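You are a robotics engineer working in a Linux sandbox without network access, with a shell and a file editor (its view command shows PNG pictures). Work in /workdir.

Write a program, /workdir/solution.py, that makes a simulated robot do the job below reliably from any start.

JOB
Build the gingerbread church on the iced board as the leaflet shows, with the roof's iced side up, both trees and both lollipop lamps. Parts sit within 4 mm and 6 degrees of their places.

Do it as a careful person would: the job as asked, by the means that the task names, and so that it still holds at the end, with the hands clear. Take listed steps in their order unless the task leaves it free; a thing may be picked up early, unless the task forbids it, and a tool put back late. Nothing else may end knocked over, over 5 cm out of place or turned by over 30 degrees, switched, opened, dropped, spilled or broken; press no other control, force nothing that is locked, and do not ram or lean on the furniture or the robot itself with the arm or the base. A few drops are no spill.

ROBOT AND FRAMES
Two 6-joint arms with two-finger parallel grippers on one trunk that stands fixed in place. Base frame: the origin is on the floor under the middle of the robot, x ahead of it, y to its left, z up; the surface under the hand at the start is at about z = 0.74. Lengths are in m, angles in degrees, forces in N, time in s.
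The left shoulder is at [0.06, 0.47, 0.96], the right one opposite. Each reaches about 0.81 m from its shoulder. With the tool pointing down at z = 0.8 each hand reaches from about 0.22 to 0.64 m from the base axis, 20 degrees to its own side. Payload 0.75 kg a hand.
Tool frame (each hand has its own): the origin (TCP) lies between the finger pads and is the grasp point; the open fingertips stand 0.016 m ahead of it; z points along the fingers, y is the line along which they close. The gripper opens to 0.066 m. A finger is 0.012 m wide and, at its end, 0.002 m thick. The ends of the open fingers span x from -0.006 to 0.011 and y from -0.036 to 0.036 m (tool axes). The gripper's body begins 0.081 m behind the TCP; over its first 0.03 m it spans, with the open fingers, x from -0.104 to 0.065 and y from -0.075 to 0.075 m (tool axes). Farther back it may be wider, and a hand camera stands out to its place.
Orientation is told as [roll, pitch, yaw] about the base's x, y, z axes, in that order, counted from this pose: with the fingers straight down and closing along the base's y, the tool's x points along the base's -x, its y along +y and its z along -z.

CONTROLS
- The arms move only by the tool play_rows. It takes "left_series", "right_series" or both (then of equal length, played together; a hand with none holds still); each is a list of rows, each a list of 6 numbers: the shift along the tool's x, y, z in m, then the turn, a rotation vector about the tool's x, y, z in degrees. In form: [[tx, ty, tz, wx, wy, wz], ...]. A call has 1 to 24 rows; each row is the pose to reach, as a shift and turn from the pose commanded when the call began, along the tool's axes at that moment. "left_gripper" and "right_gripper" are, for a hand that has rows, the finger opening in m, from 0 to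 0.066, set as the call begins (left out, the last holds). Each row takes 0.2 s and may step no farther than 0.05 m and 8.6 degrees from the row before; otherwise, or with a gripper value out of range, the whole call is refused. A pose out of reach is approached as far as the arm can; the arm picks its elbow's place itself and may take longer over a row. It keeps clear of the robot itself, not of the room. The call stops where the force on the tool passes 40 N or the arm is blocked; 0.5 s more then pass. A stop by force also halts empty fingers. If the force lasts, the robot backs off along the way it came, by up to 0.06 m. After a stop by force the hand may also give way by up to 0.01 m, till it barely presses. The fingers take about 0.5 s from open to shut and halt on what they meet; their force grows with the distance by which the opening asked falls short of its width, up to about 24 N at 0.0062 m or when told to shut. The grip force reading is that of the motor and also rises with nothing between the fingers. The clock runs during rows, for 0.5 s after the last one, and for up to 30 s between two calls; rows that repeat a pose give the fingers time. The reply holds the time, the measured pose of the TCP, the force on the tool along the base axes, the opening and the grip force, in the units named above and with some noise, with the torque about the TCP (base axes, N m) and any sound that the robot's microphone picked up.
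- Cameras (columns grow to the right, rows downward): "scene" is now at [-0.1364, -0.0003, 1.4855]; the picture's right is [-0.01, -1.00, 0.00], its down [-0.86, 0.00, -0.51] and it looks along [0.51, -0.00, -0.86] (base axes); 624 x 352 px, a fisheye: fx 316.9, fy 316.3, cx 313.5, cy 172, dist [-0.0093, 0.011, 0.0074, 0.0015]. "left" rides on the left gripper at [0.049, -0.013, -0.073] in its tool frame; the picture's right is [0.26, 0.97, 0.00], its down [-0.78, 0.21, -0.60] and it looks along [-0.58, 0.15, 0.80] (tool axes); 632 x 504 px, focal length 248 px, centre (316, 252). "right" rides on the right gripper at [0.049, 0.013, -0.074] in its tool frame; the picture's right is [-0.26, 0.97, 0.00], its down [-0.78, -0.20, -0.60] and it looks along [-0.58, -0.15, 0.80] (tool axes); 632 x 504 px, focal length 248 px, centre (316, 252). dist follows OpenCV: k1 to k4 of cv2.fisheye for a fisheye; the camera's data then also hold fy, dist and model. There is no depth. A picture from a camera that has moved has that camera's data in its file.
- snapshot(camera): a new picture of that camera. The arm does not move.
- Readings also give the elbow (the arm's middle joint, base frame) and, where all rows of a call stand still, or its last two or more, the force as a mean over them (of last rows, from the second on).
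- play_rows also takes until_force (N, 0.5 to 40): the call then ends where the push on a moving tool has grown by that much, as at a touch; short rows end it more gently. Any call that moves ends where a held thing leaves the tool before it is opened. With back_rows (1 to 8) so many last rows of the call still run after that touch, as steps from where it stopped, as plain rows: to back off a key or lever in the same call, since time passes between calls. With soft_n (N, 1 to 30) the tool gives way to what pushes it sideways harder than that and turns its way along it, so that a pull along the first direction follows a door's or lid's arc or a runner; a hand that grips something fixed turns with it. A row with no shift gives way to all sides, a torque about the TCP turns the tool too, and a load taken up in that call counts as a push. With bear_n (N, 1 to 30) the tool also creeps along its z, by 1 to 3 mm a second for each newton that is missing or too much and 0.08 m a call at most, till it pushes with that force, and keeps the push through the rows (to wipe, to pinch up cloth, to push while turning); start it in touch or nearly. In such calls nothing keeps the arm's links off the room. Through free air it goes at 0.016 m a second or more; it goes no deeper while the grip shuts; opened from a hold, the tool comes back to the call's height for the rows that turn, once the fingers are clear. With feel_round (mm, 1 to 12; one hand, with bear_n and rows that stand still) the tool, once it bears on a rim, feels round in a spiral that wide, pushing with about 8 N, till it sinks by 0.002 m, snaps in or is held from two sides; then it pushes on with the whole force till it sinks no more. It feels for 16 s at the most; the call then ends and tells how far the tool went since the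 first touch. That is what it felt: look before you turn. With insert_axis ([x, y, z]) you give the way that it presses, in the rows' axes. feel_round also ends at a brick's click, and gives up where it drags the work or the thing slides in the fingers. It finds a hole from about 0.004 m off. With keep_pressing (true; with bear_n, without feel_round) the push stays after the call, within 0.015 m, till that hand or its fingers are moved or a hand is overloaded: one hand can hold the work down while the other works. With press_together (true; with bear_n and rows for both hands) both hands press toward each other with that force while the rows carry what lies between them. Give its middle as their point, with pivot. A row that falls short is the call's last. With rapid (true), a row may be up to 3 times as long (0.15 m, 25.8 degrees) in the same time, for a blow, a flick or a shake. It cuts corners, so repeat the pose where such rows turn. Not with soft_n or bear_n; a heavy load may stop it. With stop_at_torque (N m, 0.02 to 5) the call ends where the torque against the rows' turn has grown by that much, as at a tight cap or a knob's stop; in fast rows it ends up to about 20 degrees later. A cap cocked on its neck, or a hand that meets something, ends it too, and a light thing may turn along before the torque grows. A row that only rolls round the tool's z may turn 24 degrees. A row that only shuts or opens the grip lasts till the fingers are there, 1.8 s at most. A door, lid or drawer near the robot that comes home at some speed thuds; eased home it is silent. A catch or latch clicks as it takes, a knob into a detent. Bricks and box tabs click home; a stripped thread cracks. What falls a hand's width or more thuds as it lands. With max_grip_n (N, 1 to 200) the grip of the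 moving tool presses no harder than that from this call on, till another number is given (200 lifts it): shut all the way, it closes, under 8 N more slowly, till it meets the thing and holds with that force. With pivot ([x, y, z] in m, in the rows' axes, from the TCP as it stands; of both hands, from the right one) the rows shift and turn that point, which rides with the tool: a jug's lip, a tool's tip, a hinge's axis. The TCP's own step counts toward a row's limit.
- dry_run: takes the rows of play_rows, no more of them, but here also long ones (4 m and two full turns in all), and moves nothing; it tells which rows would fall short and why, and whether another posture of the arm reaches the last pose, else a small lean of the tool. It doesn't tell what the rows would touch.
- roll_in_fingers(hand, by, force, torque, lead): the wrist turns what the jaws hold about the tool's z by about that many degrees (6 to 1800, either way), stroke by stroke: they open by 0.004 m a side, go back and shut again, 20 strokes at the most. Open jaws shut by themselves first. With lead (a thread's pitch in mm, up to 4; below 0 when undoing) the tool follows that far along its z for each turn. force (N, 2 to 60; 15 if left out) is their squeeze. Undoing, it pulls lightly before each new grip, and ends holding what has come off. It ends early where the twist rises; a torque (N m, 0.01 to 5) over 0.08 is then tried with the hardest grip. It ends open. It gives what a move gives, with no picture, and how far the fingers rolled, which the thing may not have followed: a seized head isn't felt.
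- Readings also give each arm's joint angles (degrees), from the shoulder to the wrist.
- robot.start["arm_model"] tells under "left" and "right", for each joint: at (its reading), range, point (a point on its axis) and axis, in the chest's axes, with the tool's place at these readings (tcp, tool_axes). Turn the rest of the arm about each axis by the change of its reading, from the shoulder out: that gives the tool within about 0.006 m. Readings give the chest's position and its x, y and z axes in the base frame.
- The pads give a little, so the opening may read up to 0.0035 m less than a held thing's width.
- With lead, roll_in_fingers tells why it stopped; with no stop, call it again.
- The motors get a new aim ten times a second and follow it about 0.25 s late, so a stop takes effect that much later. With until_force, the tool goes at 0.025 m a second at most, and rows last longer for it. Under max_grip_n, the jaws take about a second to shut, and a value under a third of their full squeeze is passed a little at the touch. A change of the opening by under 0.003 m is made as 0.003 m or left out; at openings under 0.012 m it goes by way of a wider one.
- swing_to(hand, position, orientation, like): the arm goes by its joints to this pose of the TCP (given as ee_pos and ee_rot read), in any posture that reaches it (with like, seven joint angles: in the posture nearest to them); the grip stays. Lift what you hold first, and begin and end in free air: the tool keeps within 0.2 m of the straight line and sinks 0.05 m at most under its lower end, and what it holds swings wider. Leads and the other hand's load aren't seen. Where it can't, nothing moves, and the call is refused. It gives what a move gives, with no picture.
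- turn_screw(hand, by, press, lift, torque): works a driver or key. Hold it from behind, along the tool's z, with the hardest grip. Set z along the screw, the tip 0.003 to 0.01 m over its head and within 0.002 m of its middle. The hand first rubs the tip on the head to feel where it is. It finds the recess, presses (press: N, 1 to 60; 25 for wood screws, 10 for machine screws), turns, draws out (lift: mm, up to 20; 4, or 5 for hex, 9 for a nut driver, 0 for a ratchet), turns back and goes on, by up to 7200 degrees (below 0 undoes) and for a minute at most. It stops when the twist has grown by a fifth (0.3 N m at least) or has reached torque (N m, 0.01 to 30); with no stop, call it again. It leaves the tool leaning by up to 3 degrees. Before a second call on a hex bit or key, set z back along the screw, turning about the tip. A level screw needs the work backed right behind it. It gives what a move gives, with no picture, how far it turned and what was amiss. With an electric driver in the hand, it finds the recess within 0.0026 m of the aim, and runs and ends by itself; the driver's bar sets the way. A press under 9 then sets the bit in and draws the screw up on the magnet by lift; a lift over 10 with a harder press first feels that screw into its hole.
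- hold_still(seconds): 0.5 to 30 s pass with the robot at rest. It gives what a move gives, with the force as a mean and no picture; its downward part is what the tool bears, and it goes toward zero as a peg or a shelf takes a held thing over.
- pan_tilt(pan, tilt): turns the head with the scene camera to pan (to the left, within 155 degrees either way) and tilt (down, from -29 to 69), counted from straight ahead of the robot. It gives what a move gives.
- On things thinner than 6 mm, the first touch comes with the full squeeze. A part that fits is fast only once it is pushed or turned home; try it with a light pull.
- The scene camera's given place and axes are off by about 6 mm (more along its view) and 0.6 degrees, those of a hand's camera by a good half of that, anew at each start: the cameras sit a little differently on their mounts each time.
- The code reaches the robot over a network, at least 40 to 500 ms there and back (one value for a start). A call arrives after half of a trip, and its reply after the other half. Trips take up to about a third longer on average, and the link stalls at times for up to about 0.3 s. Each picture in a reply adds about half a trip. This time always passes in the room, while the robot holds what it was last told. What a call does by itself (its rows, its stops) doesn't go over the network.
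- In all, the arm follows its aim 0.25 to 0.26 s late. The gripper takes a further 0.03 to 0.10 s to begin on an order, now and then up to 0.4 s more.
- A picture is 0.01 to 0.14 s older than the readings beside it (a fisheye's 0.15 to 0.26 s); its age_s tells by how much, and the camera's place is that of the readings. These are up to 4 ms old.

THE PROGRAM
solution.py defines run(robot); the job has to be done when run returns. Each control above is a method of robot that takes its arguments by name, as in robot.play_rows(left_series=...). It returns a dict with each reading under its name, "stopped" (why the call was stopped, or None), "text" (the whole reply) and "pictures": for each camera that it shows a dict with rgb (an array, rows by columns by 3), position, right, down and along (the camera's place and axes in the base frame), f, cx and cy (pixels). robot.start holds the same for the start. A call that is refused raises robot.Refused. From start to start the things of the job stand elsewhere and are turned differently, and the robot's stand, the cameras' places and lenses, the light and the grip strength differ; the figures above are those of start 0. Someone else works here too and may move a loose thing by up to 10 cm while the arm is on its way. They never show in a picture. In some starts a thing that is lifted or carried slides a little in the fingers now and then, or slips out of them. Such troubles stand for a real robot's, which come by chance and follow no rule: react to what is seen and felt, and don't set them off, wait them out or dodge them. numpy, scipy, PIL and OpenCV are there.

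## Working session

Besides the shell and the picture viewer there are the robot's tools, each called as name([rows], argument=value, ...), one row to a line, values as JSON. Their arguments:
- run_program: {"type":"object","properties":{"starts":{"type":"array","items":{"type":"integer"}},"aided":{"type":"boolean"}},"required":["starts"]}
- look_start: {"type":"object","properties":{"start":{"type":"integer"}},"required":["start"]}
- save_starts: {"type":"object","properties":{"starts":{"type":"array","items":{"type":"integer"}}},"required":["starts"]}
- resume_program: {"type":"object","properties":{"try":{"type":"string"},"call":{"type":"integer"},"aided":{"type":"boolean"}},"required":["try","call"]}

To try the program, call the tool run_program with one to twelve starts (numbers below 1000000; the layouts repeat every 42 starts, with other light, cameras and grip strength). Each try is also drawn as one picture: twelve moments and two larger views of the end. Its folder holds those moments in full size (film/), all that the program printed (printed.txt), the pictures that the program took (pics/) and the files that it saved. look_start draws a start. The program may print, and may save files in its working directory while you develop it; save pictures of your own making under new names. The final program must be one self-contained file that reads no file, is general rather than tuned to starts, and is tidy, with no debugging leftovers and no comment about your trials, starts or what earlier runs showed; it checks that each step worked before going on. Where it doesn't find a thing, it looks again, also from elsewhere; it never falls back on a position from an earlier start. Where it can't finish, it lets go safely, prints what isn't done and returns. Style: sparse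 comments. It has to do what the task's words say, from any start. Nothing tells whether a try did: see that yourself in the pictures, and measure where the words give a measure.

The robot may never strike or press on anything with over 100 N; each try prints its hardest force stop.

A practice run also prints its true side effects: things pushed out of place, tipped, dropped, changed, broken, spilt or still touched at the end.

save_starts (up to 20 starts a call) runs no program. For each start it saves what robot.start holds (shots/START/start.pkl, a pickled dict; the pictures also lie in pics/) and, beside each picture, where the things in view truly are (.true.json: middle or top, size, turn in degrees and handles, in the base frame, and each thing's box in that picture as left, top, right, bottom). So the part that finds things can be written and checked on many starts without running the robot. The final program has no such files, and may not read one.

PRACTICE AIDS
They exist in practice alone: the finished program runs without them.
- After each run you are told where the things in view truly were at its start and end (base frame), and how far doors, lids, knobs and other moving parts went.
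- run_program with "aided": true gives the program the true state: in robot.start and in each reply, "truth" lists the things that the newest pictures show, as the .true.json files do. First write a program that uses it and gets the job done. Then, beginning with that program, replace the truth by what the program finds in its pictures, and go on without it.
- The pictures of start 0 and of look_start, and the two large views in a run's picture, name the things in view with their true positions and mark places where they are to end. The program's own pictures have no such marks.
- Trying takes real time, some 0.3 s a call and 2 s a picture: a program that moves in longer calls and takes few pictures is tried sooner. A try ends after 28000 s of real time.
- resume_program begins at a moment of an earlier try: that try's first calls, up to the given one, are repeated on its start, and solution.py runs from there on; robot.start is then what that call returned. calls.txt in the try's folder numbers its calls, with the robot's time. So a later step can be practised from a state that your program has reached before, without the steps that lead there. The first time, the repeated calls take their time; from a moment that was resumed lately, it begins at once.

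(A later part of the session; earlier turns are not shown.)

```bash
cd /workdir && cat src/j_work.py
```

```text
# ---------------------------------------------------------------- the work

DOUBTFUL = 2


def squeeze(kind, width):
    """In N. A lamp's head and the spire dent, and plates crack when they are pressed edge to edge."""
    return {'lollipop': 3, 'spire': 5}.get(kind, 8 if width > 25 else 18)


class Builder(Planner):
    """Finds the parts, carries each to its place and checks it there."""

    def __init__(self, robot):
        super().__init__(robot)
        self.goals, self.confirmed = leaflet(), None

    def find_from_above(self, body):
        for hand in self.hands:
            self.park(hand)
        for pan, tilt in ((0, 52), (0, 42), (25, 55), (-25, 55)):
            self.robot.pan_tilt(pan=pan, tilt=tilt)
            if self.find_big(self.picture('scene', self.head), body):
                return
        raise Failed('the %s was not found' % body.kind)

    def overview(self, hand, spot, bodies, error, distance=260):
        """A picture from high up, searched for the parts that are missing. Returns whether it fitted."""
        picture = self.watch(hand, spot, bodies, error, (distance - 20, distance + 20), elevations=(45, 88), room=28)
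        for part in self.parts if picture else ():
            if not part.known:
                self.hunt(part, picture, hand.camera)
        return bool(picture)

    def calibrate(self, hand, tray):
        """Looks at a tray and at the board from three sides each. Returns whether the pictures agree."""
        outward = 1 if hand.side == 'left' else -1
        error = np.eye(len(self.world.P))[np.r_[hand.joints.slot, hand.camera.slot]]
        error *= np.repeat([300, 100, 1 / MM], [6, 3, 3])[:, None]
        tours = {tray: [(-50, 100, 30, 290), (-190, 30, 20, 260), (-190, 170, 20, 260)], self.board: [(0, 0, 0, 260)] * 3}
        for body, stops in tours.items():
            bodies = [b for b in self.things if body in (b, b.parent)]
            fitted = [self.overview(hand, apply(body.pose, np.array([x, outward * y, z]) * MM), bodies, error, distance)
                      for x, y, z, distance in stops]
            if sum(fitted) < 2:
                return False
        return True

    def survey(self):
        for hand in self.hands:
            self.anchor(hand, self.home(hand))
        for body in (*self.trays, self.board):
            self.find_from_above(body)
        self.leaflet_anchor = self.trays[0].pose
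        for hand, tray in zip(self.hands, self.trays):
            saved = self.world.save()
            for _ in range(4):
                if self.calibrate(hand, tray):
                    break
                self.world.load(saved)
                for body in (tray, self.board):
                    self.find_from_above(body)
            else:
                raise Failed("the %s camera's pictures do not agree" % hand.side)
            self.park(hand)
        self.surveyed = True
        for part in self.parts:
            if not part.known:
                part.local = self.trays[part.kind != 'lollipop'].pose @ shift(-210)
                with contextlib.suppress(Failed):
                    self.search(part)

    def free_hand_near(self, spot):
        return min((hand for hand in self.hands if not hand.held), key=lambda hand: norm(SHOULDER[hand.side] - spot))

    def pose_error(self, body, against):
        error = self.error_rows(body, [against], moved(EYE, body.middle), [20, 20, 20])
        return error * (np.r_[norm(np.cross(body.pose[:3, 2], np.eye(3))), 1, 1, 1][:, None] if body.kind in BARRELS else 1)

    def confirm(self, body, views=3, tolerance=1.3):
        """Looks from a few sides; returns whether the body is where it is thought to be."""
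        hand, fits, placed = self.free_hand_near(body.middle), [], body.parent is self.board
        self.park(self.other(hand))
        for _ in range(views):
            error = self.pose_error(body, self.board if placed else hand.camera)
            if self.watch(hand, body.middle, [body] + [self.board] * placed, error, suspects=[body]) and body.seen > 20:
                fits.append(body.fit)
                if body.fit > World.GOOD and self.uncertainty(error) < tolerance:
                    break
        body.strikes, self.confirmed = 0, body
        if placed:
            return not fits or max(fits) > World.FAIR + 0.05
        return len(fits) > 0 and np.mean(fits[-2:]) > World.GOOD - 0.05

    def lose(self, part):
        self.world.attach(part, None, part.pose, spread(0, 0))
        part.known = False
        for goal in self.goals:
            goal.part = None if goal.part is part else goal.part

    def search(self, part):
        """Looks over the table, first where the part was last."""
        last = np.r_[part.middle[:2], TABLE]
        spots = [np.array([x, y, TABLE]) for x in (0.3, 0.45, 0.6) for y in np.arange(-0.5, 0.7, 0.16)]
        for spot in ([last, last] if last[0] > 0.1 else []) + sorted(spots, key=lambda spot: norm(spot - last)):
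            hand = self.free_hand_near(spot)
            self.park(self.other(hand))
            self.overview(hand, spot, [self.board], np.zeros((1, len(self.world.P))), 240)
            if part.known and self.confirm(part):
                return
            part.known = False
        raise Failed('the %s was not found' % part.kind)

    def draw_board_near(self):
        """Slides the board toward the robot by a lamp socket, so that both arms reach all of it."""
        board, T = self.board, self.board.pose
        front = apply(T, board.shape.corners)[:, 0].min()
        way = min(T[0, 3] - 0.35, front - (self.leaflet_anchor[0, 3] - 0.28)) / MM

        def run_up(b):
            gaps = [b.shape.clearance(BOARD_SLAB.skin, inv(b.pose) @ shift(-d) @ T) for d in np.arange(0, max(way, 0) + 5, 5)]
            return next((5 * k - 5 for k, gap in enumerate(gaps) if gap < min(gaps[0] - 1, 5)), way)

        for part in self.parts:
            if part.known and not part.parent and run_up(part) < way - 25:
                self.put_aside(part, [(board.shape, shift(-way) @ T)])
        way = min(run_up(b) for b in self.things if b.known and not b.parent and b is not board)
        if way < 25:
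            return
        G = np.array([shift(u, FRONT_V, 7) @ spin @ turn('y', tilt) @ DOWN @ shift(-3, 0, -12)
                      for u in LAMP_U for spin in SPINS for tilt in (-30, -15, 0, 15, 30)])
        stage = Stage(self.hands, T[None], norm(G[:, :3, 3]) / (40 * MM) + 8 * G[:, 2, 2], G, [34] * len(G), [34] * len(G), 0,
                      self.obstacles())
        best = stage.settle(np.array([reach_cost(hand, np.array([T @ G, shift(-way) @ T @ G])) for hand in self.hands]))
        if best:
            hand = self.hands[best[0]]
            self.park(self.other(hand))
            self.close_on(hand, board, G[best[1]], 18)
            before = hand.tool.pose
            self.line(hand, shift(-way) @ before, 8)
            after = moved(board.pose, (hand.tool.pose - before)[:3, 3] * [1, 1, 0])
            self.world.attach(board, None, after, level(5, 2, 0.3, 0.5), moved(EYE, hand.tool.pose[:3, 3]))
            self.let_go(hand, 40)
            self.look(hand, [board])
            board.strikes = DOUBTFUL if board.fit < World.GOOD else 0
            self.park(hand)

    def pinch(self, hand, width):
        """Asks for a stick's very width until the fingers catch it; asked for less, they would crush it."""
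        for _ in range(14):
            self.grip(hand, width + 0.1, 5, max_grip_n=200)
            if not hand.empty(width):
                return
            self.grip(hand, self.rng.uniform(9, 14), 3)

    def close_on(self, hand, body, G, width):
        before, around = body.pose @ G @ shift(z=-BACK_OFF), self.obstacles([body], [self.other(hand)])
        narrow = max((opened(body.kind, width, room) for room in (ROOM_TO_GRASP, 12, ROOM_TO_LET_GO)),
                     key=lambda w: w / 10 + around.clearance(gripper_skin(w), body.pose @ G, 4))
        obstacles = self.obstacles(arms=[self.other(hand)])
        free = [w for w in (Hand.WIDE, 45) if obstacles.clearance(hand.skin(hand.solve(before)[0], w)) > 10]
        self.go(hand, before, max(free + [narrow]))
        expected = body.middle
        self.look(hand, [body] * (self.other(hand).held is not body))
        least, self.confirmed = 0.12 if body is self.confirmed else World.FAIR, None
        if body.seen > 25 and body.fit < least or norm(body.middle - expected) > 6 * MM:
            body.strikes = DOUBTFUL
            raise Failed('the %s is not where it was' % body.kind)
        self.grip(hand, narrow)
        for _ in range(3):
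            self.line(hand, body.pose @ G @ shift(z=-22))
            self.line(hand, body.pose @ G, 6)
            if apart(hand.tool.pose, body.pose @ G)[0] < 3:
                break
        if width < Hand.THIN:
            self.pinch(hand, width)
        else:
            self.grip(hand, 0, 6, max_grip_n=squeeze(body.kind, width))
        if hand.empty(width) or hand.opening > width + 2:
            self.let_go(hand, narrow)
            self.world.loosen(body, spread(3, 4) if body in self.parts else level(3, 4))
            body.strikes = DOUBTFUL
            raise Failed('the fingers missed the ' + body.kind)

    def take(self, hand, part, G, width):
        self.close_on(hand, part, G, width)
        slid = expm(logm(inv(part.pose @ G) @ hand.tool.pose) * [0, 1, 0, 1, 0, 1])
        self.world.attach(part, hand.tool, hand.tool.pose @ inv(G @ slid), spread((1, 2, 1), (1, 0.3, 1)), hand.tool.pose)
        hand.held, hand.width = part, width

    def pick_up(self, part, lift):
        """Takes a part, wherever it is to go. Returns the hand, or None if neither can."""
        G, widths, costs = grasps(part.kind)
        stage = self.picking(part, G, widths, costs + 0.5 * self.rng.random(len(costs)), lift)
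        if not (best := stage.settle(0)):
            return None
        hand = self.hands[best[0]]
        self.park(self.other(hand))
        self.take(hand, part, inv(part.pose) @ stage.chosen[best] @ G[best[1]], widths[best[1]])
        return hand

    def put_aside(self, part, keep_clear=(), goal=None):
        """Lays a part on the open table and finds it there. Returns whether it could be picked up."""
        hand = self.holder(part)
        if not hand and self.confirm(part) and (hand := self.pick_up(part, 40)):
            self.line(hand, shift(z=40) @ hand.tool.pose, 7)
        if hand:
            self.set_down(hand, keep_clear, goal)
            self.search(part)
        return bool(hand)

    def let_go(self, hand, opening):
        self.follow(hand, [hand.q])  # An arm that still presses would spring aside.
        if hand.held:
            self.grip(hand, hand.width + 3.2, 4)  # Between close fingers it cannot start to topple.
        self.grip(hand, opening, 3)
        hand.held = None
        self.line(hand, hand.tool.pose @ shift(z=-BACK_OFF), 7)

    def measure_held(self, hand, against, focus, tolerance, keep_clear=()):
        """Looks at the held part with the other hand until its pose is known well enough."""
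        part, watcher = hand.held, self.other(hand)
        self.world.loosen(part, spread((0.5, 3, 0.5), (1.5, 0.1, 1.5)), hand.tool.pose)
        spin = 0 if part.kind in BARRELS else part.shape.radius / MM / 2
        error = self.error_rows(part, against, moved(part.pose, focus - part.pose[:3, 3]), [20, 20, spin])
        bodies, fits = [part] + [b for b in against if b.shape], []
        for _ in range(3):
            if self.watch(watcher, focus, bodies, error, suspects=bodies, extra=keep_clear) and part.seen > 25:
                fits.append(min(b.fit for b in bodies if b.seen > 25))
                if fits[-1] > World.FAIR and self.uncertainty(error) < tolerance:
                    return
        if fits and fits[-1] < World.FAIR and np.mean(fits) < World.FAIR + 0.07:
            raise Failed('things do not look as expected around the held ' + part.kind)

    def measure_over(self, goal, hand, T):
        """Measures the held part against what it is to stand on, leaving the way to the tool pose T free."""
        self.look(hand, [self.board])
        way = gripper(T, Hand.WIDE) + gripper(T @ shift(z=-BACK_OFF), Hand.WIDE) + gripper(shift(z=goal.hover) @ T, Hand.WIDE)
        self.measure_held(hand, [g.part for g in goal.supports] or [self.board], hand.held.pose[:3, 3] - [0, 0, 10 * MM], 0.9, way)

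    def carry(self, part, goal):
        """Brings the part above its place. Returns the hand and the pose, relative to the target, to let go at."""
        for k in range(8):
            if hand := self.holder(part):
                self.park(self.other(hand))
            holds, release, cost = self.plan(part, goal)
            awkward = not holds or part.kind == 'lollipop' and cost > 16 and not k
            if awkward and part.kind in BARRELS and self.put_aside(part, goal=goal):
                continue
            if not holds:
                raise Failed('no way to carry the ' + part.kind)
            if not hand:
                hand, G, width, _ = holds[0]
                self.park(self.other(hand))
                self.take(hand, part, G, width)
                self.line(hand, shift(z=40) @ hand.tool.pose, 7)
                continue
            planned, other = inv(part.local), self.other(hand)
            if len(holds) > 1:
                _, G, width, at = holds[1]
                self.go(hand, at @ planned)
                self.measure_held(hand, [other.camera], part.middle, 1.5)
            else:
                T = self.board.pose @ goal.target() @ release @ planned
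                self.go(hand, shift(z=goal.hover) @ T)
                self.measure_over(goal, hand, T)
            mm, degrees = apart(planned, inv(part.local))
            if mm > 4 or degrees > 7:
                continue
            if len(holds) == 1:
                return hand, release
            self.take(other, part, G, width)
            self.let_go(hand, opened(part.kind, hand.width, ROOM_TO_GRASP))
        raise Failed('the %s never came to lie well in a hand' % part.kind)

    def glance(self, goal, hand):
        """The other hand looks again, from where it is. Returns whether it clearly saw the held part."""
        self.world.loosen(hand.held, spread((0.1, 1, 0.1), (0.5, 0.03, 0.5)), hand.tool.pose)
        self.look(self.other(hand), [hand.held] + [g.part for g in goal.supports])
        return hand.held.seen > 40 and hand.held.fit > World.FAIR

    def peck(self, goal, hand, place, top, bottom):
        """Lines the part up just above a tight passage and sinks, barely pressing. Returns whether it got through."""
        part = hand.held

        def height():
            return (part.pose - place(0))[2, 3] / MM

        for k in range(5):
            above, low = (place(top + lift) @ inv(part.local) for lift in (10, 3))
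            self.follow(hand, self.line_path(hand, hand.tool.pose, above, 4) + self.line_path(hand, above, low, 4))
            if not k:
                self.glance(goal, hand)
            point = part.pose[:3, 3] + [0, 0, top * MM / 3]
            off = logm(moved(place(top + 3), -point) @ inv(moved(part.pose, -point)))
            if not top or norm(off * [15, 15, 30, 1 / MM, 1 / MM, 0]) < 0.6 + 0.15 * k:
                break
        level = (top + 3 + height()) / 2
        for aim in [*np.arange(top - 3.5, -2, -1.5), -2.5]:
            self.sink(hand, level - aim)
            level = aim
            if height() - aim > goal.lag:
                return False
            if bottom and height() < bottom - 4:
                break
        return True

    def seat(self, goal, hand, release):
        """Lowers the part into its place, measuring anew wherever it catches, and lets go."""
        part, aim = hand.held, np.zeros(2)

        def place(lift):
            return shift(*aim, lift) @ self.board.pose @ goal.target(lift) @ release

        def height():
            return (part.pose - place(0))[2, 3] / MM

        def rise(to):
            self.line(hand, shift(z=max(to - height(), 0)) @ hand.tool.pose, 4)

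        def measure():
            self.world.loosen(self.board, level(0.1, 0.4))
            for support in goal.supports:
                self.world.loosen(support.part, spread(0.4, 0.3))
            self.measure_over(goal, hand, place(0) @ inv(part.local))
            return True

        def landed(check, within):
            return (height() < within + 1 and check()
                    and (apply(part.pose, part.shape.corners) - apply(place(0), part.shape.corners))[:, 2].max() < within * MM)

        try:
            for attempt in range(10):
                spiral = 0.45 * np.sqrt(max(attempt - 1, 0)) * np.array([np.cos(2.4 * attempt), np.sin(2.4 * attempt)])
                gates, aim = goal.ahead(height()), spiral if attempt else self.board.pose[:2, :2] @ goal.toward_place()
                if attempt or height() < gates[0][0] + 7:
                    rise(gates[0][0] + 10)
                    measure()
                for gate in gates:
                    if not self.peck(goal, hand, place, *gate):
                        break
                within = min(2 + 0.4 * attempt, 3.4)
                if landed(lambda: self.glance(goal, hand), within) or landed(measure, within):
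                    break
            else:
                raise Failed('the %s does not go in' % part.kind)
        except Failed:
            rise(goal.hover)
            raise
        if part.kind == 'lollipop':
            self.stand_up(goal, hand)
        self.leave(goal, hand)

    def stand_up(self, goal, hand):
        """Holds a lamp upright in the middle of its socket; let go any other way, it topples and wedges aslant."""
        part, height = hand.held, 3
        for k in range(6):
            plumb = expm(np.r_[np.cross(part.pose[:3, 2], [0, 0, 1]), 0, 0, 0]) @ part.pose
            plumb[:3, 3] = (self.board.pose @ goal.at)[:3, 3]
            above, low = (shift(z=height + lift) @ plumb @ inv(part.local) for lift in (4.5, 0))
            try:
                self.follow(hand, self.line_path(hand, hand.tool.pose, above, 2) + self.line_path(hand, above, low, 1.5))
            except Failed:
                return
            if k < 2:
                self.glance(goal, hand)
            off = logm(inv(shift(z=height) @ plumb) @ part.pose)
            if norm(off * [60, 60, 0, 1 / MM, 1 / MM, 0.6 / MM]) < 0.6 + 0.1 * k:
                break

    def leave(self, goal, hand):
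        """Lets go of the part in its place and looks at what it and its supports do."""
        part, world, supports = hand.held, self.world, [g.part for g in goal.supports]
        world.attach(part, self.board, self.board.pose @ goal.target(), spread(goal.play, 0.8))
        goal.part = part
        self.let_go(hand, opened(part.kind, hand.width, ROOM_TO_LET_GO))
        world.loosen(self.board, level(0.1, 0.3))
        for support in supports:
            world.loosen(support, spread((1, 0.3, 0.3), 0.3))
        fits = []
        for looker in (self.other(hand), hand):
            self.look(looker, [part, *supports])
            fits += [part.fit] if part.seen > 25 else []
        if min(fits, default=0) < World.GOOD - 0.05:
            part.strikes = DOUBTFUL

    def buried(self, part):
        """Whether parts of later steps lie on it."""
        placed = [g.part for g in self.goals if g.part]
        later = placed[placed.index(part) + 1:] if part in placed else []
        return max(self.world.overlap(part, shift(z=z) @ part.pose, later) for z in (4, 8, 12)) > 1.5

    def straighten(self, goal):
        """Has a close look at a part that seems to stand off, and if it does, puts it in anew."""
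        part = goal.part
        goal.nudges -= 1
        self.world.loosen(part, spread(1.5, 1.5))
        release = goal.releases[0][0]
        if not self.confirm(part):
            self.lose(part)
        elif goal.crooked() and (hand := self.pick_up(part, release[2, 3] / MM + goal.gates[-1][0] + 10)):
            if part.kind == 'lollipop':
                with contextlib.suppress(Failed):
                    self.measure_over(goal, hand, hand.tool.pose)
                self.stand_up(goal, hand)
                self.leave(goal, hand)
            else:
                self.seat(goal, hand, release)

    def inspect(self):
        """Looks the finished church over once more, the parts that topple easily first."""
        goals = [goal for goal in self.goals if not self.buried(goal.part)]
        for goal in goals:
            self.world.loosen(goal.part, spread(goal.play, 0.5))
        for goal in goals[::-1]:
            if self.uncertainty(self.pose_error(goal.part, self.board)) > 1.2 and not self.confirm(goal.part, 2, 1):
                goal.part.strikes = DOUBTFUL

    def tidy_up(self):
        """Parks the arms and has another look at all that is in doubt."""
        for hand in self.hands:
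            if hand.held and hand.empty(hand.width):
                self.lose(hand.held)
                hand.held = None
        for hand in sorted(self.hands, key=lambda hand: bool(hand.held)):
            self.park(hand)
        for body in sorted(self.things, key=lambda body: -body.middle[2] if body in self.parts else -9):
            doubtful = body.known and body.strikes >= DOUBTFUL and not self.holder(body)
            if doubtful and not self.buried(body) and not self.confirm(body):
                if body in self.parts:
                    self.lose(body)
                elif body is self.board or any(part.parent is body for part in self.parts):
                    saved = self.world.save()
                    self.find_from_above(body)
                    if not self.confirm(body):
                        self.world.load(saved)
        for goal in self.goals:
            if goal.part and (goal.part.parent is not self.board or goal.miss() > 3 and not self.buried(goal.part)):
                goal.part = None

    def install(self, goal):
        spare = [p for p in self.parts if p.kind == goal.kind and p not in [g.part for g in self.goals]]
        spare.sort(key=lambda p: (not self.holder(p), not p.known, norm(p.middle - self.board.middle)))
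        part = spare[0 if self.holder(spare[0]) else goal.setbacks // 2 % len(spare)]
        if not part.known:
            goal.setbacks += 2
            self.search(part)
            goal.setbacks -= 2
        elif not part.parent and not self.confirm(part):
            self.lose(part)
            raise Failed('the %s is not where it was' % part.kind)
        elif self.holder(part) and goal.setbacks == 4 and part.kind != 'roof panel':
            self.put_aside(part)
        self.seat(goal, *self.carry(part, goal))

    def build(self):
        self.survey()
        for _ in range(3):
            with contextlib.suppress(Failed):
                self.tidy_up()
                self.draw_board_near()
        inspected, goal = False, self.goals[0]
        while goal.setbacks < 7:
            try:
                self.tidy_up()
                busy = any(hand.held for hand in self.hands)
                askew = [g for g in self.goals if g.part and g.nudges and g.crooked() and not busy and not self.buried(g.part)]
                empty = [g for g in self.goals if not g.part]
                if askew or empty:
                    inspected, goal = False, (askew + empty)[0]
                    (self.straighten if askew else self.install)(goal)
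                elif inspected:
                    return
                else:
                    self.inspect()
                    inspected = True
            except Failed as problem:
                goal.setbacks += 1
                print('Trying again:', problem)
        raise Failed('the %s could not be put in its place' % goal.kind)

    def set_down(self, hand, keep_clear=(), goal=None):
        """Lays what the hand holds on a spot of the table with room around it, ready to be taken to the goal."""
        part, options = hand.held, []
        obstacles, things = self.obstacles([part], [self.other(hand)], keep_clear), Obstacles([*self.world.placed([part]), *keep_clear])
        skin = np.r_[gripper_skin(opened(part.kind, hand.width, ROOM_TO_GRASP)), placed_skin(part.shape.skin, part.local)]
        for k, (x, y, yaw, tilt, roll) in enumerate(self.rng.uniform((-220, -720, 0, 0, 0), (50, 300, 360, 80, 360), (2000, 5))):
            T = turn('z', yaw) @ (turn('y', tilt) @ DOWN @ turn('z', roll) if k % 2 else hand.tool.pose)
            T[:3, 3] += apply(self.leaflet_anchor, np.array([x, y, 0]) * MM) - apply(T @ part.local, part.shape.middle)
            T[2, 3] += TABLE + 3 * MM - (apply(T, skin[:, :3])[:, 2] - skin[:, 3]).min()
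            cost = reach_cost(hand, np.array([T, shift(z=50) @ T, T @ shift(z=-BACK_OFF)]))
            if np.isfinite(cost):
                height, room = apply(T @ part.local, part.shape.middle)[2] / MM, things.clearance(part.shape.skin, T @ part.local, 70)
                options.append((cost + height / 2 - room / 10, T))
        free = (T for _, T in sorted(options, key=lambda option: option[0]) if obstacles.clearance(skin, T) > 2)
        spots = list(itertools.islice(free, 14))
        if goal:
            spots.sort(key=lambda T: self.plan(types.SimpleNamespace(kind=part.kind, parent=None, pose=T @ part.local), goal)[2])
        for T in spots:
            if self.travel(hand, hand.solve(shift(z=50) @ T)[0]):
                self.line(hand, T, 5)
                break
        self.lose(part)
        self.let_go(hand, opened(part.kind, hand.width, ROOM_TO_GRASP))

    def finish(self):
        """Frees and parks the hands, and tells what is not done."""
        for hand in self.hands:
            with contextlib.suppress(Failed):
                if hand.held:
                    self.set_down(hand)
            with contextlib.suppress(Failed):
                self.park(hand)
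        for goal in self.goals:
            if not goal.part or goal.miss() > 1:
                print('Not done: %s %s.' % (goal.kind, 'sits askew' if goal.part else 'is not in its place'))


def run(robot):
    builder = Builder(robot)
    try:
        builder.build()
    except Failed as problem:
        print('Giving up:', problem)
    builder.finish()
```

```bash
cd /workdir && cat src/i_plan.py
```

```text
# ---------------------------------------------------------------- grasps and hand-overs

SPINS = [turn('z', a) for a in range(0, 360, 15)]
SYMMETRIES = {'roof panel': [EYE], 'cap': SPINS[::6], 'spire': SPINS, 'lollipop': SPINS,
              'candy cane': SPINS + [S @ turn('x', 180) for S in SPINS]}
# Where round things may be held: height on the axis, width, cost.
BARRELS = {'lollipop': [(58, 17.8, 0), (40, 4.1, 14), (28, 4.1, 14), (18, 4.1, 15)],
           'spire': [(74, 17, 0), (55, 22.5, 0.6), (40, 28.4, 0.6), (25, 34.3, 0.6), (7, 39.2, 0.5)],
           'candy cane': [(z, 11.8, z / 40) for z in (0, 15, 30, 45)]}
# Where plates may be held by their edges: x, z, width.
EDGES = {'gable': [(53.3, 46, 19.3)], 'nave wall': [(64.3, 25, 11.2)], 'lower tree half': [(0, 5, 51.8)],
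         'upper tree half': [(0, 5, 51.8)], 'lower tower wall': [(0, 72, 32.6), (28.8, 72, 10.2)],
         'upper tower wall': [(0, 53, 32.6), (28.8, 53, 10.2)], 'cross': [(0, 23.5, 27.6), (0, 10, 8.2), (0, 33, 8.2)]}
PAD = np.array([(x, 0, z) for x in (-1, 3, 7) for z in (-6, -1, 4, 9, 14)]) * MM
BACK_OFF, ROOM_TO_GRASP, ROOM_TO_LET_GO = 45, 16, 9


def symmetries(kind):
    return np.array(SYMMETRIES.get(kind, SPINS[::12]))


def face_grasps(shape, sides):
    run, pitch = np.arange(-110, 110), min(10, shape.radius / MM / 6)
    for tilt, offset in itertools.product(range(-120, 121, 15), np.arange(-7, 8) * pitch):
        start = moved(EYE, shape.middle) @ turn('y', tilt) @ DOWN @ shift(offset)
        inside = shape.distance(apply(start, np.outer(run, [0, 0, MM]))) < 0
        for depth, side in itertools.product((-6, 3, 12) if inside.any() else (), sides):
            G = start @ shift(z=run[inside.argmax()] + depth) @ side @ shift(-3)
            cover = np.mean(shape.distance(apply(G, PAD)) < 0)
            if cover > 0.45:
                yield G, 6, 6 * (1 - cover) ** 2 + abs(G[0, 3]) / (50 * MM) + abs(tilt) / 150


def edge_grasps(kind):
    for (x, z, width), angle, side in itertools.product(EDGES.get(kind, ()), range(0, 360, 15), (90, -90)):
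        for reach in (5, 13.8) if kind == 'cross' else (13.8,) if 45 <= angle % 180 <= 135 else ():
            G = shift(x, 0, z) @ turn('x', angle) @ DOWN @ turn('z', side) @ shift(-3, 0, -reach)
            yield G, width, (0.6 + reach / 15 if kind == 'cross' else 4) + abs(angle % 180 - 90) / 100


def round_grasps(kind):
    for (height, width, cost), tilt, reach in itertools.product(BARRELS[kind], range(-135, 136, 15), (1, 6, 10, 12.5)):
        yield shift(z=height) @ turn('y', tilt) @ DOWN @ shift(-3, 0, -reach), width, cost + (reach / 11) ** 3 / 2 + abs(tilt) / 150


def cap_grasps():
    for tilt, offset, reach in itertools.product(range(-75, 76, 15), (-20, -10, 0, 10, 20), (8, 12)):
        yield shift(offset, 0, 2.5) @ turn('y', tilt) @ DOWN @ shift(-3, 0, -reach), 58, abs(offset) / 25 + abs(tilt) / 100
    for spin, tilt, side in itertools.product((0, 45), (-20, 0, 20), SPINS[::12]):
        yield turn('z', spin) @ shift(0, 23.3, 9) @ turn('y', tilt) @ DOWN @ side @ shift(-3, 0, -12.5), 6, 2


@functools.cache
def grasps(kind):
    """Tool poses in the part's frame, the widths held, and costs."""
    shape = SHAPES[kind]
    found = (round_grasps(kind) if kind in BARRELS else cap_grasps() if kind == 'cap' else
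             [*face_grasps(shape, SPINS[::12] if kind == 'roof panel' else [EYE]), *edge_grasps(kind)])
    found = [(G, width, cost) for G, width, cost in found if shape.clearance(gripper_skin(round(width) + 2), G, 3) > -0.3]
    if kind in BARRELS:
        found = [(G, width, cost) for G, width, cost in found for skin in [gripper_skin(opened(kind, width, ROOM_TO_LET_GO))]
                 if all(shape.clearance(skin, G @ shift(z=-back), 3) > 2 for back in (10, 20, 30, 40))]
    return [np.array(column) for column in zip(*found)]


def gripper_balls(G, widths):
    """A rough hull of the gripper at each grasp: centres and radii."""
    balls = np.array([(x, e * y, z, r) for x, y, z, r in ((3, 3, 8, 4), (2, 5, -8, 9), (0, 14, -45, 20), (0, 52, -92, 24))
                      for e in (1, -1)] + [(0, 0, -110, 36), (-70, 0, -115, 30), (46, 0, -86, 17), (0, 0, -170, 34)], float)
    centres = balls[:, :3] + widths[:, None, None] / 2 * np.outer(np.r_[[1, -1] * 3, [0] * 6], [0, 1, 0])
    return (centres @ G[:, :3, :3].transpose(0, 2, 1) + G[:, None, :3, 3] / MM).astype(np.float32), balls[:, 3]


def pair_costs(kind, G, widths, H, other_widths):
    """For each grasp G and each grasp H: a cost of holding both at once, and which symmetry H takes for it."""
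    (A, radii), stride = gripper_balls(G, widths), 3 if kind in BARRELS else 1
    S = symmetries(kind)[::stride]
    room = np.full((len(S), len(G), len(H)), 40, np.float32)
    for s, turned in enumerate(S):
        B = gripper_balls(turned @ H, other_widths)[0]
        for a, b in itertools.product(range(len(radii)), repeat=2):
            squares = dot(A[:, a], A[:, a])[:, None] + dot(B[:, b], B[:, b]) - 2 * A[:, a] @ B[:, b].T
            np.minimum(room[s], np.sqrt(np.abs(squares)) - radii[a] - radii[b], out=room[s])
    # Fingers that point at each other from left and right suit the two arms best.
    cosine = np.einsum('ai,sbi->sab', G[:, :3, 2], (S[:, None] @ H)[..., :3, 2])
    costs = np.where(room > 7, 3 + 16 / np.maximum(room, 7) + 1.5 * np.abs(cosine + 0.3), np.inf)
    return costs.min(0).astype(np.float32), (stride * costs.argmin(0)).astype(np.int8)


@functools.cache
def all_pair_costs(kind):
    return pair_costs(kind, *grasps(kind)[:2], *grasps(kind)[:2])


def reach_cost(hand, ways):
    """Of a series of tool poses (first axis) that the arm is to pass in straight lines."""
    q, margin = hand.solve(ways)
    margin = np.where(np.abs(q - q[0]).max((0, -1)) < 50 * DEG, margin.min(0), -1)
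    return np.where(margin > 2, (np.maximum(22 - margin, 0) / 12) ** 2, np.inf)


def opened(kind, width, room):
    """The opening around a width; a finger that goes into a slot has little room."""
    in_slot = kind.endswith(('wall', 'gable')) and width > 6
    return min(round(width) + (min(room, 5) if in_slot else room), Hand.WIDE)


class Stage:
    """The ways to hold a part where it is picked up or set down; clearance is checked only on demand."""

    def __init__(self, hands, poses, extras, G, widths, openings, lift, obstacles, graze=0.8):
        self.hands, self.poses, self.widths, self.openings = hands, poses, widths, openings
        self.obstacles, self.graze = obstacles, graze
        T = poses[:, None] @ G
        self.ways = np.array([T, T @ shift(z=-15), T @ shift(z=-BACK_OFF), *(shift(z=lift * t) @ T for t in (0.15, 0.5, 1))])
        self.options = np.array([[reach_cost(hand, ways) for ways in self.ways.swapaxes(0, 1)] for hand in hands]) + extras
        self.costs, self.chosen = self.options.min(1), {}

    def check(self, h, g):
        hand, options = self.hands[h], self.options[h, :, g]
        order = np.argsort(options)[:np.isfinite(options).sum()]
        centres, radii = gripper_balls(self.ways[0, order, g], np.full(len(order), self.openings[g]))
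        room = self.obstacles.distance(centres.reshape(-1, 3) * MM, 36 * MM).reshape(-1, len(radii)) / MM
        self.costs[h, g], self.chosen[h, g] = np.inf, None
        for s in order[(room > 0.7 * radii).all(1)][:12]:
            least = 7
            for k, q in enumerate(hand.solve(self.ways[:, s, g])[0]):
                skin = hand.skin(q, self.openings[g] if k < 3 else self.widths[g], loaded=False)
                least = min(least, self.obstacles.clearance(skin, reach=7))
                cost = options[s] + (7 - least) ** 2 / 15 + 8 * max(0.8 - least, 0)
                if least < -self.graze or cost > self.costs[h, g] - 0.2:
                    break
            else:
                self.costs[h, g], self.chosen[h, g] = cost, self.poses[s]

    def settle(self, rest):
        """Checks the cheapest holds, given the cost of the rest of the way, until the best one is sure."""
        while True:
            h, g = np.unravel_index((self.costs + rest).argmin(), self.costs.shape)
            if (self.costs + rest)[h, g] == np.inf:
                return None
            if (h, g) in self.chosen:
                return h, g
            self.check(h, g)


class Planner(Sight):
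    """Chooses the chain of grasps that takes a part to its place."""

    def meeting(self, kind, giver, G, width, H, other_width, obstacles):
        """A pose of the part in which the other hand can take it by H."""
        taker = self.other(giver)
        for (A, a), (B, b) in itertools.permutations(((G, width), (H, other_width))):
            holding, coming = Obstacles(gripper(A, a)), gripper_skin(opened(kind, b, ROOM_TO_GRASP))
            if any(holding.clearance(coming, B @ shift(z=-back), 12) < 3.5 + back / 6 for back in (0, 20, BACK_OFF)):
                return None
        T = np.tile(EYE, (2500, 1, 1))
        T[:, :3, :3] = Rotation.from_quat(self.rng.standard_normal((len(T), 4))).as_matrix()
        T[:, :3, 3] = self.rng.uniform([0.3, -0.12, 0.9], [0.42, 0.12, 1.08], (len(T), 3))
        cost = 6 * T[:, 2, 3] + sum(reach_cost(hand, np.array([T @ K, T @ K @ shift(z=-BACK_OFF)]))
                                    for hand, K in ((giver, G), (taker, H)))
        for k in np.argsort(cost)[:min(25, np.isfinite(cost).sum())]:
            postures = [(hand, hand.solve(T[k] @ np.array([K, K @ shift(z=-BACK_OFF)]))[0]) for hand, K in ((giver, G), (taker, H))]
            skins = [np.concatenate([hand.skin(q, Hand.WIDE, False) for q in qs]) for hand, qs in postures]
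            arms = [Obstacles([link for q in qs for link in hand.arm(q)]) for hand, qs in postures]
            if all(o.clearance(skin) > 22 for o, skin in zip([obstacles] * 3 + arms, [placed_skin(SHAPES[kind].skin, T[k])] + skins + skins[::-1])):
                return T[k]
        return None

    def picking(self, part, G, widths, costs, lift):
        upright = turn('z', np.arctan2(part.pose[2, 1], part.pose[2, 0]) / DEG * (part.kind in BARRELS))
        openings = [opened(part.kind, w, ROOM_TO_LET_GO) for w in widths]
        return Stage(self.hands, part.pose @ upright @ symmetries(part.kind), costs, G, widths, openings, lift,
                     self.obstacles([part]), 0.8 if part.parent else 2.8)

    def plan(self, part, goal):
        """Returns the holds (hand, grasp, width, the part's pose when taken), the pose to let go at, and the cost."""
        kind, holder = part.kind, self.holder(part)
        G, widths, costs = grasps(kind)
        jitter = min(goal.setbacks, 1.5) * np.random.default_rng(goal.setbacks).random(len(costs))
        costs = np.where(widths < Hand.THIN, np.inf, costs + jitter)
        pairs, turns = all_pair_costs(kind)
        if holder:
            row = pair_costs(kind, inv(part.local)[None], np.array([holder.width]), G, widths)
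            G, widths, costs = np.r_[G, [inv(part.local)]], np.r_[widths, holder.width], np.r_[costs, 0]
            pairs, turns = np.pad(np.r_[pairs, row[0]], ((0, 0), (0, 1)), constant_values=np.inf), np.r_[turns, row[1]]
        obstacles, S, target = self.obstacles([part]), symmetries(kind), self.board.pose @ goal.target()
        openings = [opened(kind, w, ROOM_TO_LET_GO) for w in widths]
        releases = np.array([R @ turned for R, _ in goal.releases for turned in S])
        place = Stage(self.hands, target @ releases, np.repeat([c for _, c in goal.releases], len(S))[:, None] + 2 * costs, G,
                      widths, openings, goal.hover, obstacles)
        pick = self.picking(part, G, widths, 0.7 * costs, 40)
        if holder:
            first = self.hands.index(holder), len(G) - 1
            pick.costs[:] = np.inf
            pick.costs[first], pick.chosen[first] = 0, part.pose
        pairs, meetings = np.array([pairs + 0.7 * costs] * 2, np.float32), {}
        for _ in range(150):
            chain = cheapest_chain(pick, pairs, place)
            if not chain:
                break
            steps = [(h, a, b) for (h, a), (_, b) in zip(chain, chain[1:])]
            for h, a, b in set(steps) - set(meetings):
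                meetings[h, a, b] = self.meeting(kind, self.hands[h], G[a], widths[a], S[turns[a, b]] @ G[b], widths[b], obstacles)
                if meetings[h, a, b] is None:
                    alike = [(norm(G[:, :3, 3] - G[k, :3, 3]) < 11 * MM) & (norm(G[:, :3, :3] - G[k, :3, :3]).max(1) < 0.1)
                             for k in (a, b)]
                    pairs[h] += 0.4 * np.outer(*alike)
                    pairs[h, a, b] = np.inf
            if all(meetings[step] is not None for step in steps):
                (h, g), twist = chain[0], inv(part.pose) @ pick.chosen[chain[0]]
                holds = [(self.hands[h], twist @ G[g], widths[g], part.pose)]
                for h, a, b in steps:
                    at, twist = meetings[h, a, b] @ inv(twist), twist @ S[turns[a, b]]
                    holds.append((self.hands[1 - h], twist @ G[b], widths[b], at))
                cost = pick.costs[chain[0]] + 12 * len(steps) + place.costs[chain[-1]]
                return holds, inv(target) @ place.chosen[chain[-1]] @ inv(twist), cost
        return [], None, np.inf


def cheapest_chain(pick, pairs, place):
    """The (hand, grasp) pairs from picking to placing, with at most three hand-overs."""
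    def spread_out(costs, matrices):
        stages = [costs]
        for _ in range(3):
            stages.append(np.array([(c[c < np.inf, None] + m[c < np.inf]).min(0, initial=np.inf)
                                    for c, m in zip(stages[-1], matrices)])[::-1])
        return np.array(stages)

    while True:
        arrivals = spread_out(pick.costs.astype(np.float32), pairs)
        last = place.settle(arrivals.min(0))
        if not last:
            return None
        chain = [last]
        for before in arrivals[:arrivals[:, last[0], last[1]].argmin()][::-1]:
            h, g = 1 - chain[0][0], chain[0][1]
            chain.insert(0, (h, (before[h] + pairs[h, :, g]).argmin()))
        if chain[0] in pick.chosen:
            return chain
        pick.check(*chain[0])
        pick.settle(spread_out(place.costs.astype(np.float32), pairs[::-1].transpose(0, 2, 1)).min(0))


# ---------------------------------------------------------------- the leaflet

class Goal:
    """A place on the board.

    `gates` are the heights (top, bottom) above the release between which the way is tight;
    `slack` is how far the part may be set off the middle of its supports."""

    def __init__(self, kind, at, gates, supports=(), releases=((EYE, 0),), slack=0):
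        self.kind, self.at, self.gates, self.supports, self.releases = kind, at, gates, supports, releases
        self.hover, self.slack, self.part, self.setbacks = gates[0][0] + 13, slack, None, 0
        self.play, self.nudges, self.askew = (5, 12, 0.62) if kind == 'lollipop' else (0.8, 3, 0.75 if slack else 0.9)
        self.lag = 1.8 if supports and kind != 'cross' else 3

    def ahead(self, height):
        """The gates that a part at this height has not yet passed."""
        return [(top, bottom) for top, bottom in self.gates if height > bottom - 3.5 or not bottom]

    def miss(self, at=None):
        """How far the part is from its place, as a share of what is allowed."""
        off, middle = inv(self.at if at is None else at) @ self.part.local, self.part.shape.middle
        degrees = np.arccos(min(off[2, 2], 1)) / DEG if self.kind in BARRELS else apart(off, EYE)[1]
        return max(norm(apply(off, middle) - middle) / (4 * MM), degrees / 6)

    def crooked(self):
        """Whether the part stands off in a way that putting it in anew would mend."""
        return self.miss() > self.askew and all(g.part for g in self.supports) and self.miss(self.target()) > self.askew - 0.42

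    def toward_place(self):
        """A shift of the target, in mm, that keeps the errors of stacked parts from adding up."""
        off = (self.at - self.target())[:2, 3] / MM
        return off * min(1, self.slack / (norm(off) + 0.01))

    def target(self, lift=0):
        """The place on the board, shifted and turned to suit where the supports really stand."""
        rows, offsets = [[0, 0, 2 * MM]], [0]
        for support in self.supports:
            point = apply(inv(support.at), self.at[:3, 3] + [0, 0, lift * MM]) * [1, 0, 1]
            nominal = apply(support.at, point)
            x, y, _ = nominal - self.at[:3, 3]
            rows += [[1, 0, -y], [0, 1, x]]
            offsets += list(apply(support.part.local, point) - nominal)[:2]
        x, y, yaw = np.linalg.lstsq(np.array(rows), np.array(offsets))[0]
        return pose((turn('z', yaw / DEG) @ self.at)[:3, :3], self.at[:3, 3] + [x, y, 0])


def leaflet():
    across, tower, nave = turn('z', 90), shift(TOWER_U, AXIS_V), shift(NAVE_U, AXIS_V)
    gables = [Goal('gable', shift(u, AXIS_V) @ across, [(8, 0)]) for u in GABLE_U]
    naves = [Goal('nave wall', nave @ shift(y=v), [(76, 68), (41, 33), (0, 0)], gables) for v in (40, -40)]
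    lower = [Goal('lower tower wall', tower @ shift(u) @ across, [(8, 0)]) for u in (20, -20)]
    upper = [Goal('upper tower wall', tower @ shift(y=v), [(125, 125), (62, 62), (0, 0)], lower) for v in (20, -20)]
    roof = [Goal('roof panel', nave @ turn('z', a) @ shift(0, -54.3, 57.6) @ turn('x', -45) @ shift(y=-2.93), [(7, 0)], gables,
                 [(shift(0, 2.93, 0.5) @ turn('x', tilt) @ shift(y=-2.93), tilt / 5) for tilt in (1, 5, 9, 12, 15, 18)], 0.2)
            for a in (180, 0)]
    cap = Goal('cap', tower @ shift(z=125.4), [(6, 0)], lower + upper, slack=0.7)
    cane = Goal('candy cane', nave @ shift(z=117.3) @ turn('y', 90), [(4, 0)], gables,
                [(shift(-rise), rise / 4) for rise in (0, 2, 4)], 0.2)
    spire = Goal('spire', tower @ shift(z=130.7), [(8, 0)], [cap], slack=0.5)
    cross = Goal('cross', tower @ shift(z=211.5), [(9, 0)], [spire], [(shift(z=3.5), 0)], 0.7)
    trunks = [Goal('lower tree half', shift(u, FRONT_V), [(8, 0)]) for u in TREE_U]
    lamps = [Goal('lollipop', shift(u, FRONT_V), [(9, 0)], releases=[(shift(z=4.2), 0)]) for u in LAMP_U[::-1]]
    crowns = [Goal('upper tree half', trunk.at @ across, [(42, 42), (14, 0)], [trunk], [(shift(z=20), 0)]) for trunk in trunks]
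    return [*gables, *naves, *lower, *upper, *roof, cap, cane, spire, cross, *trunks, *crowns, *lamps]
```

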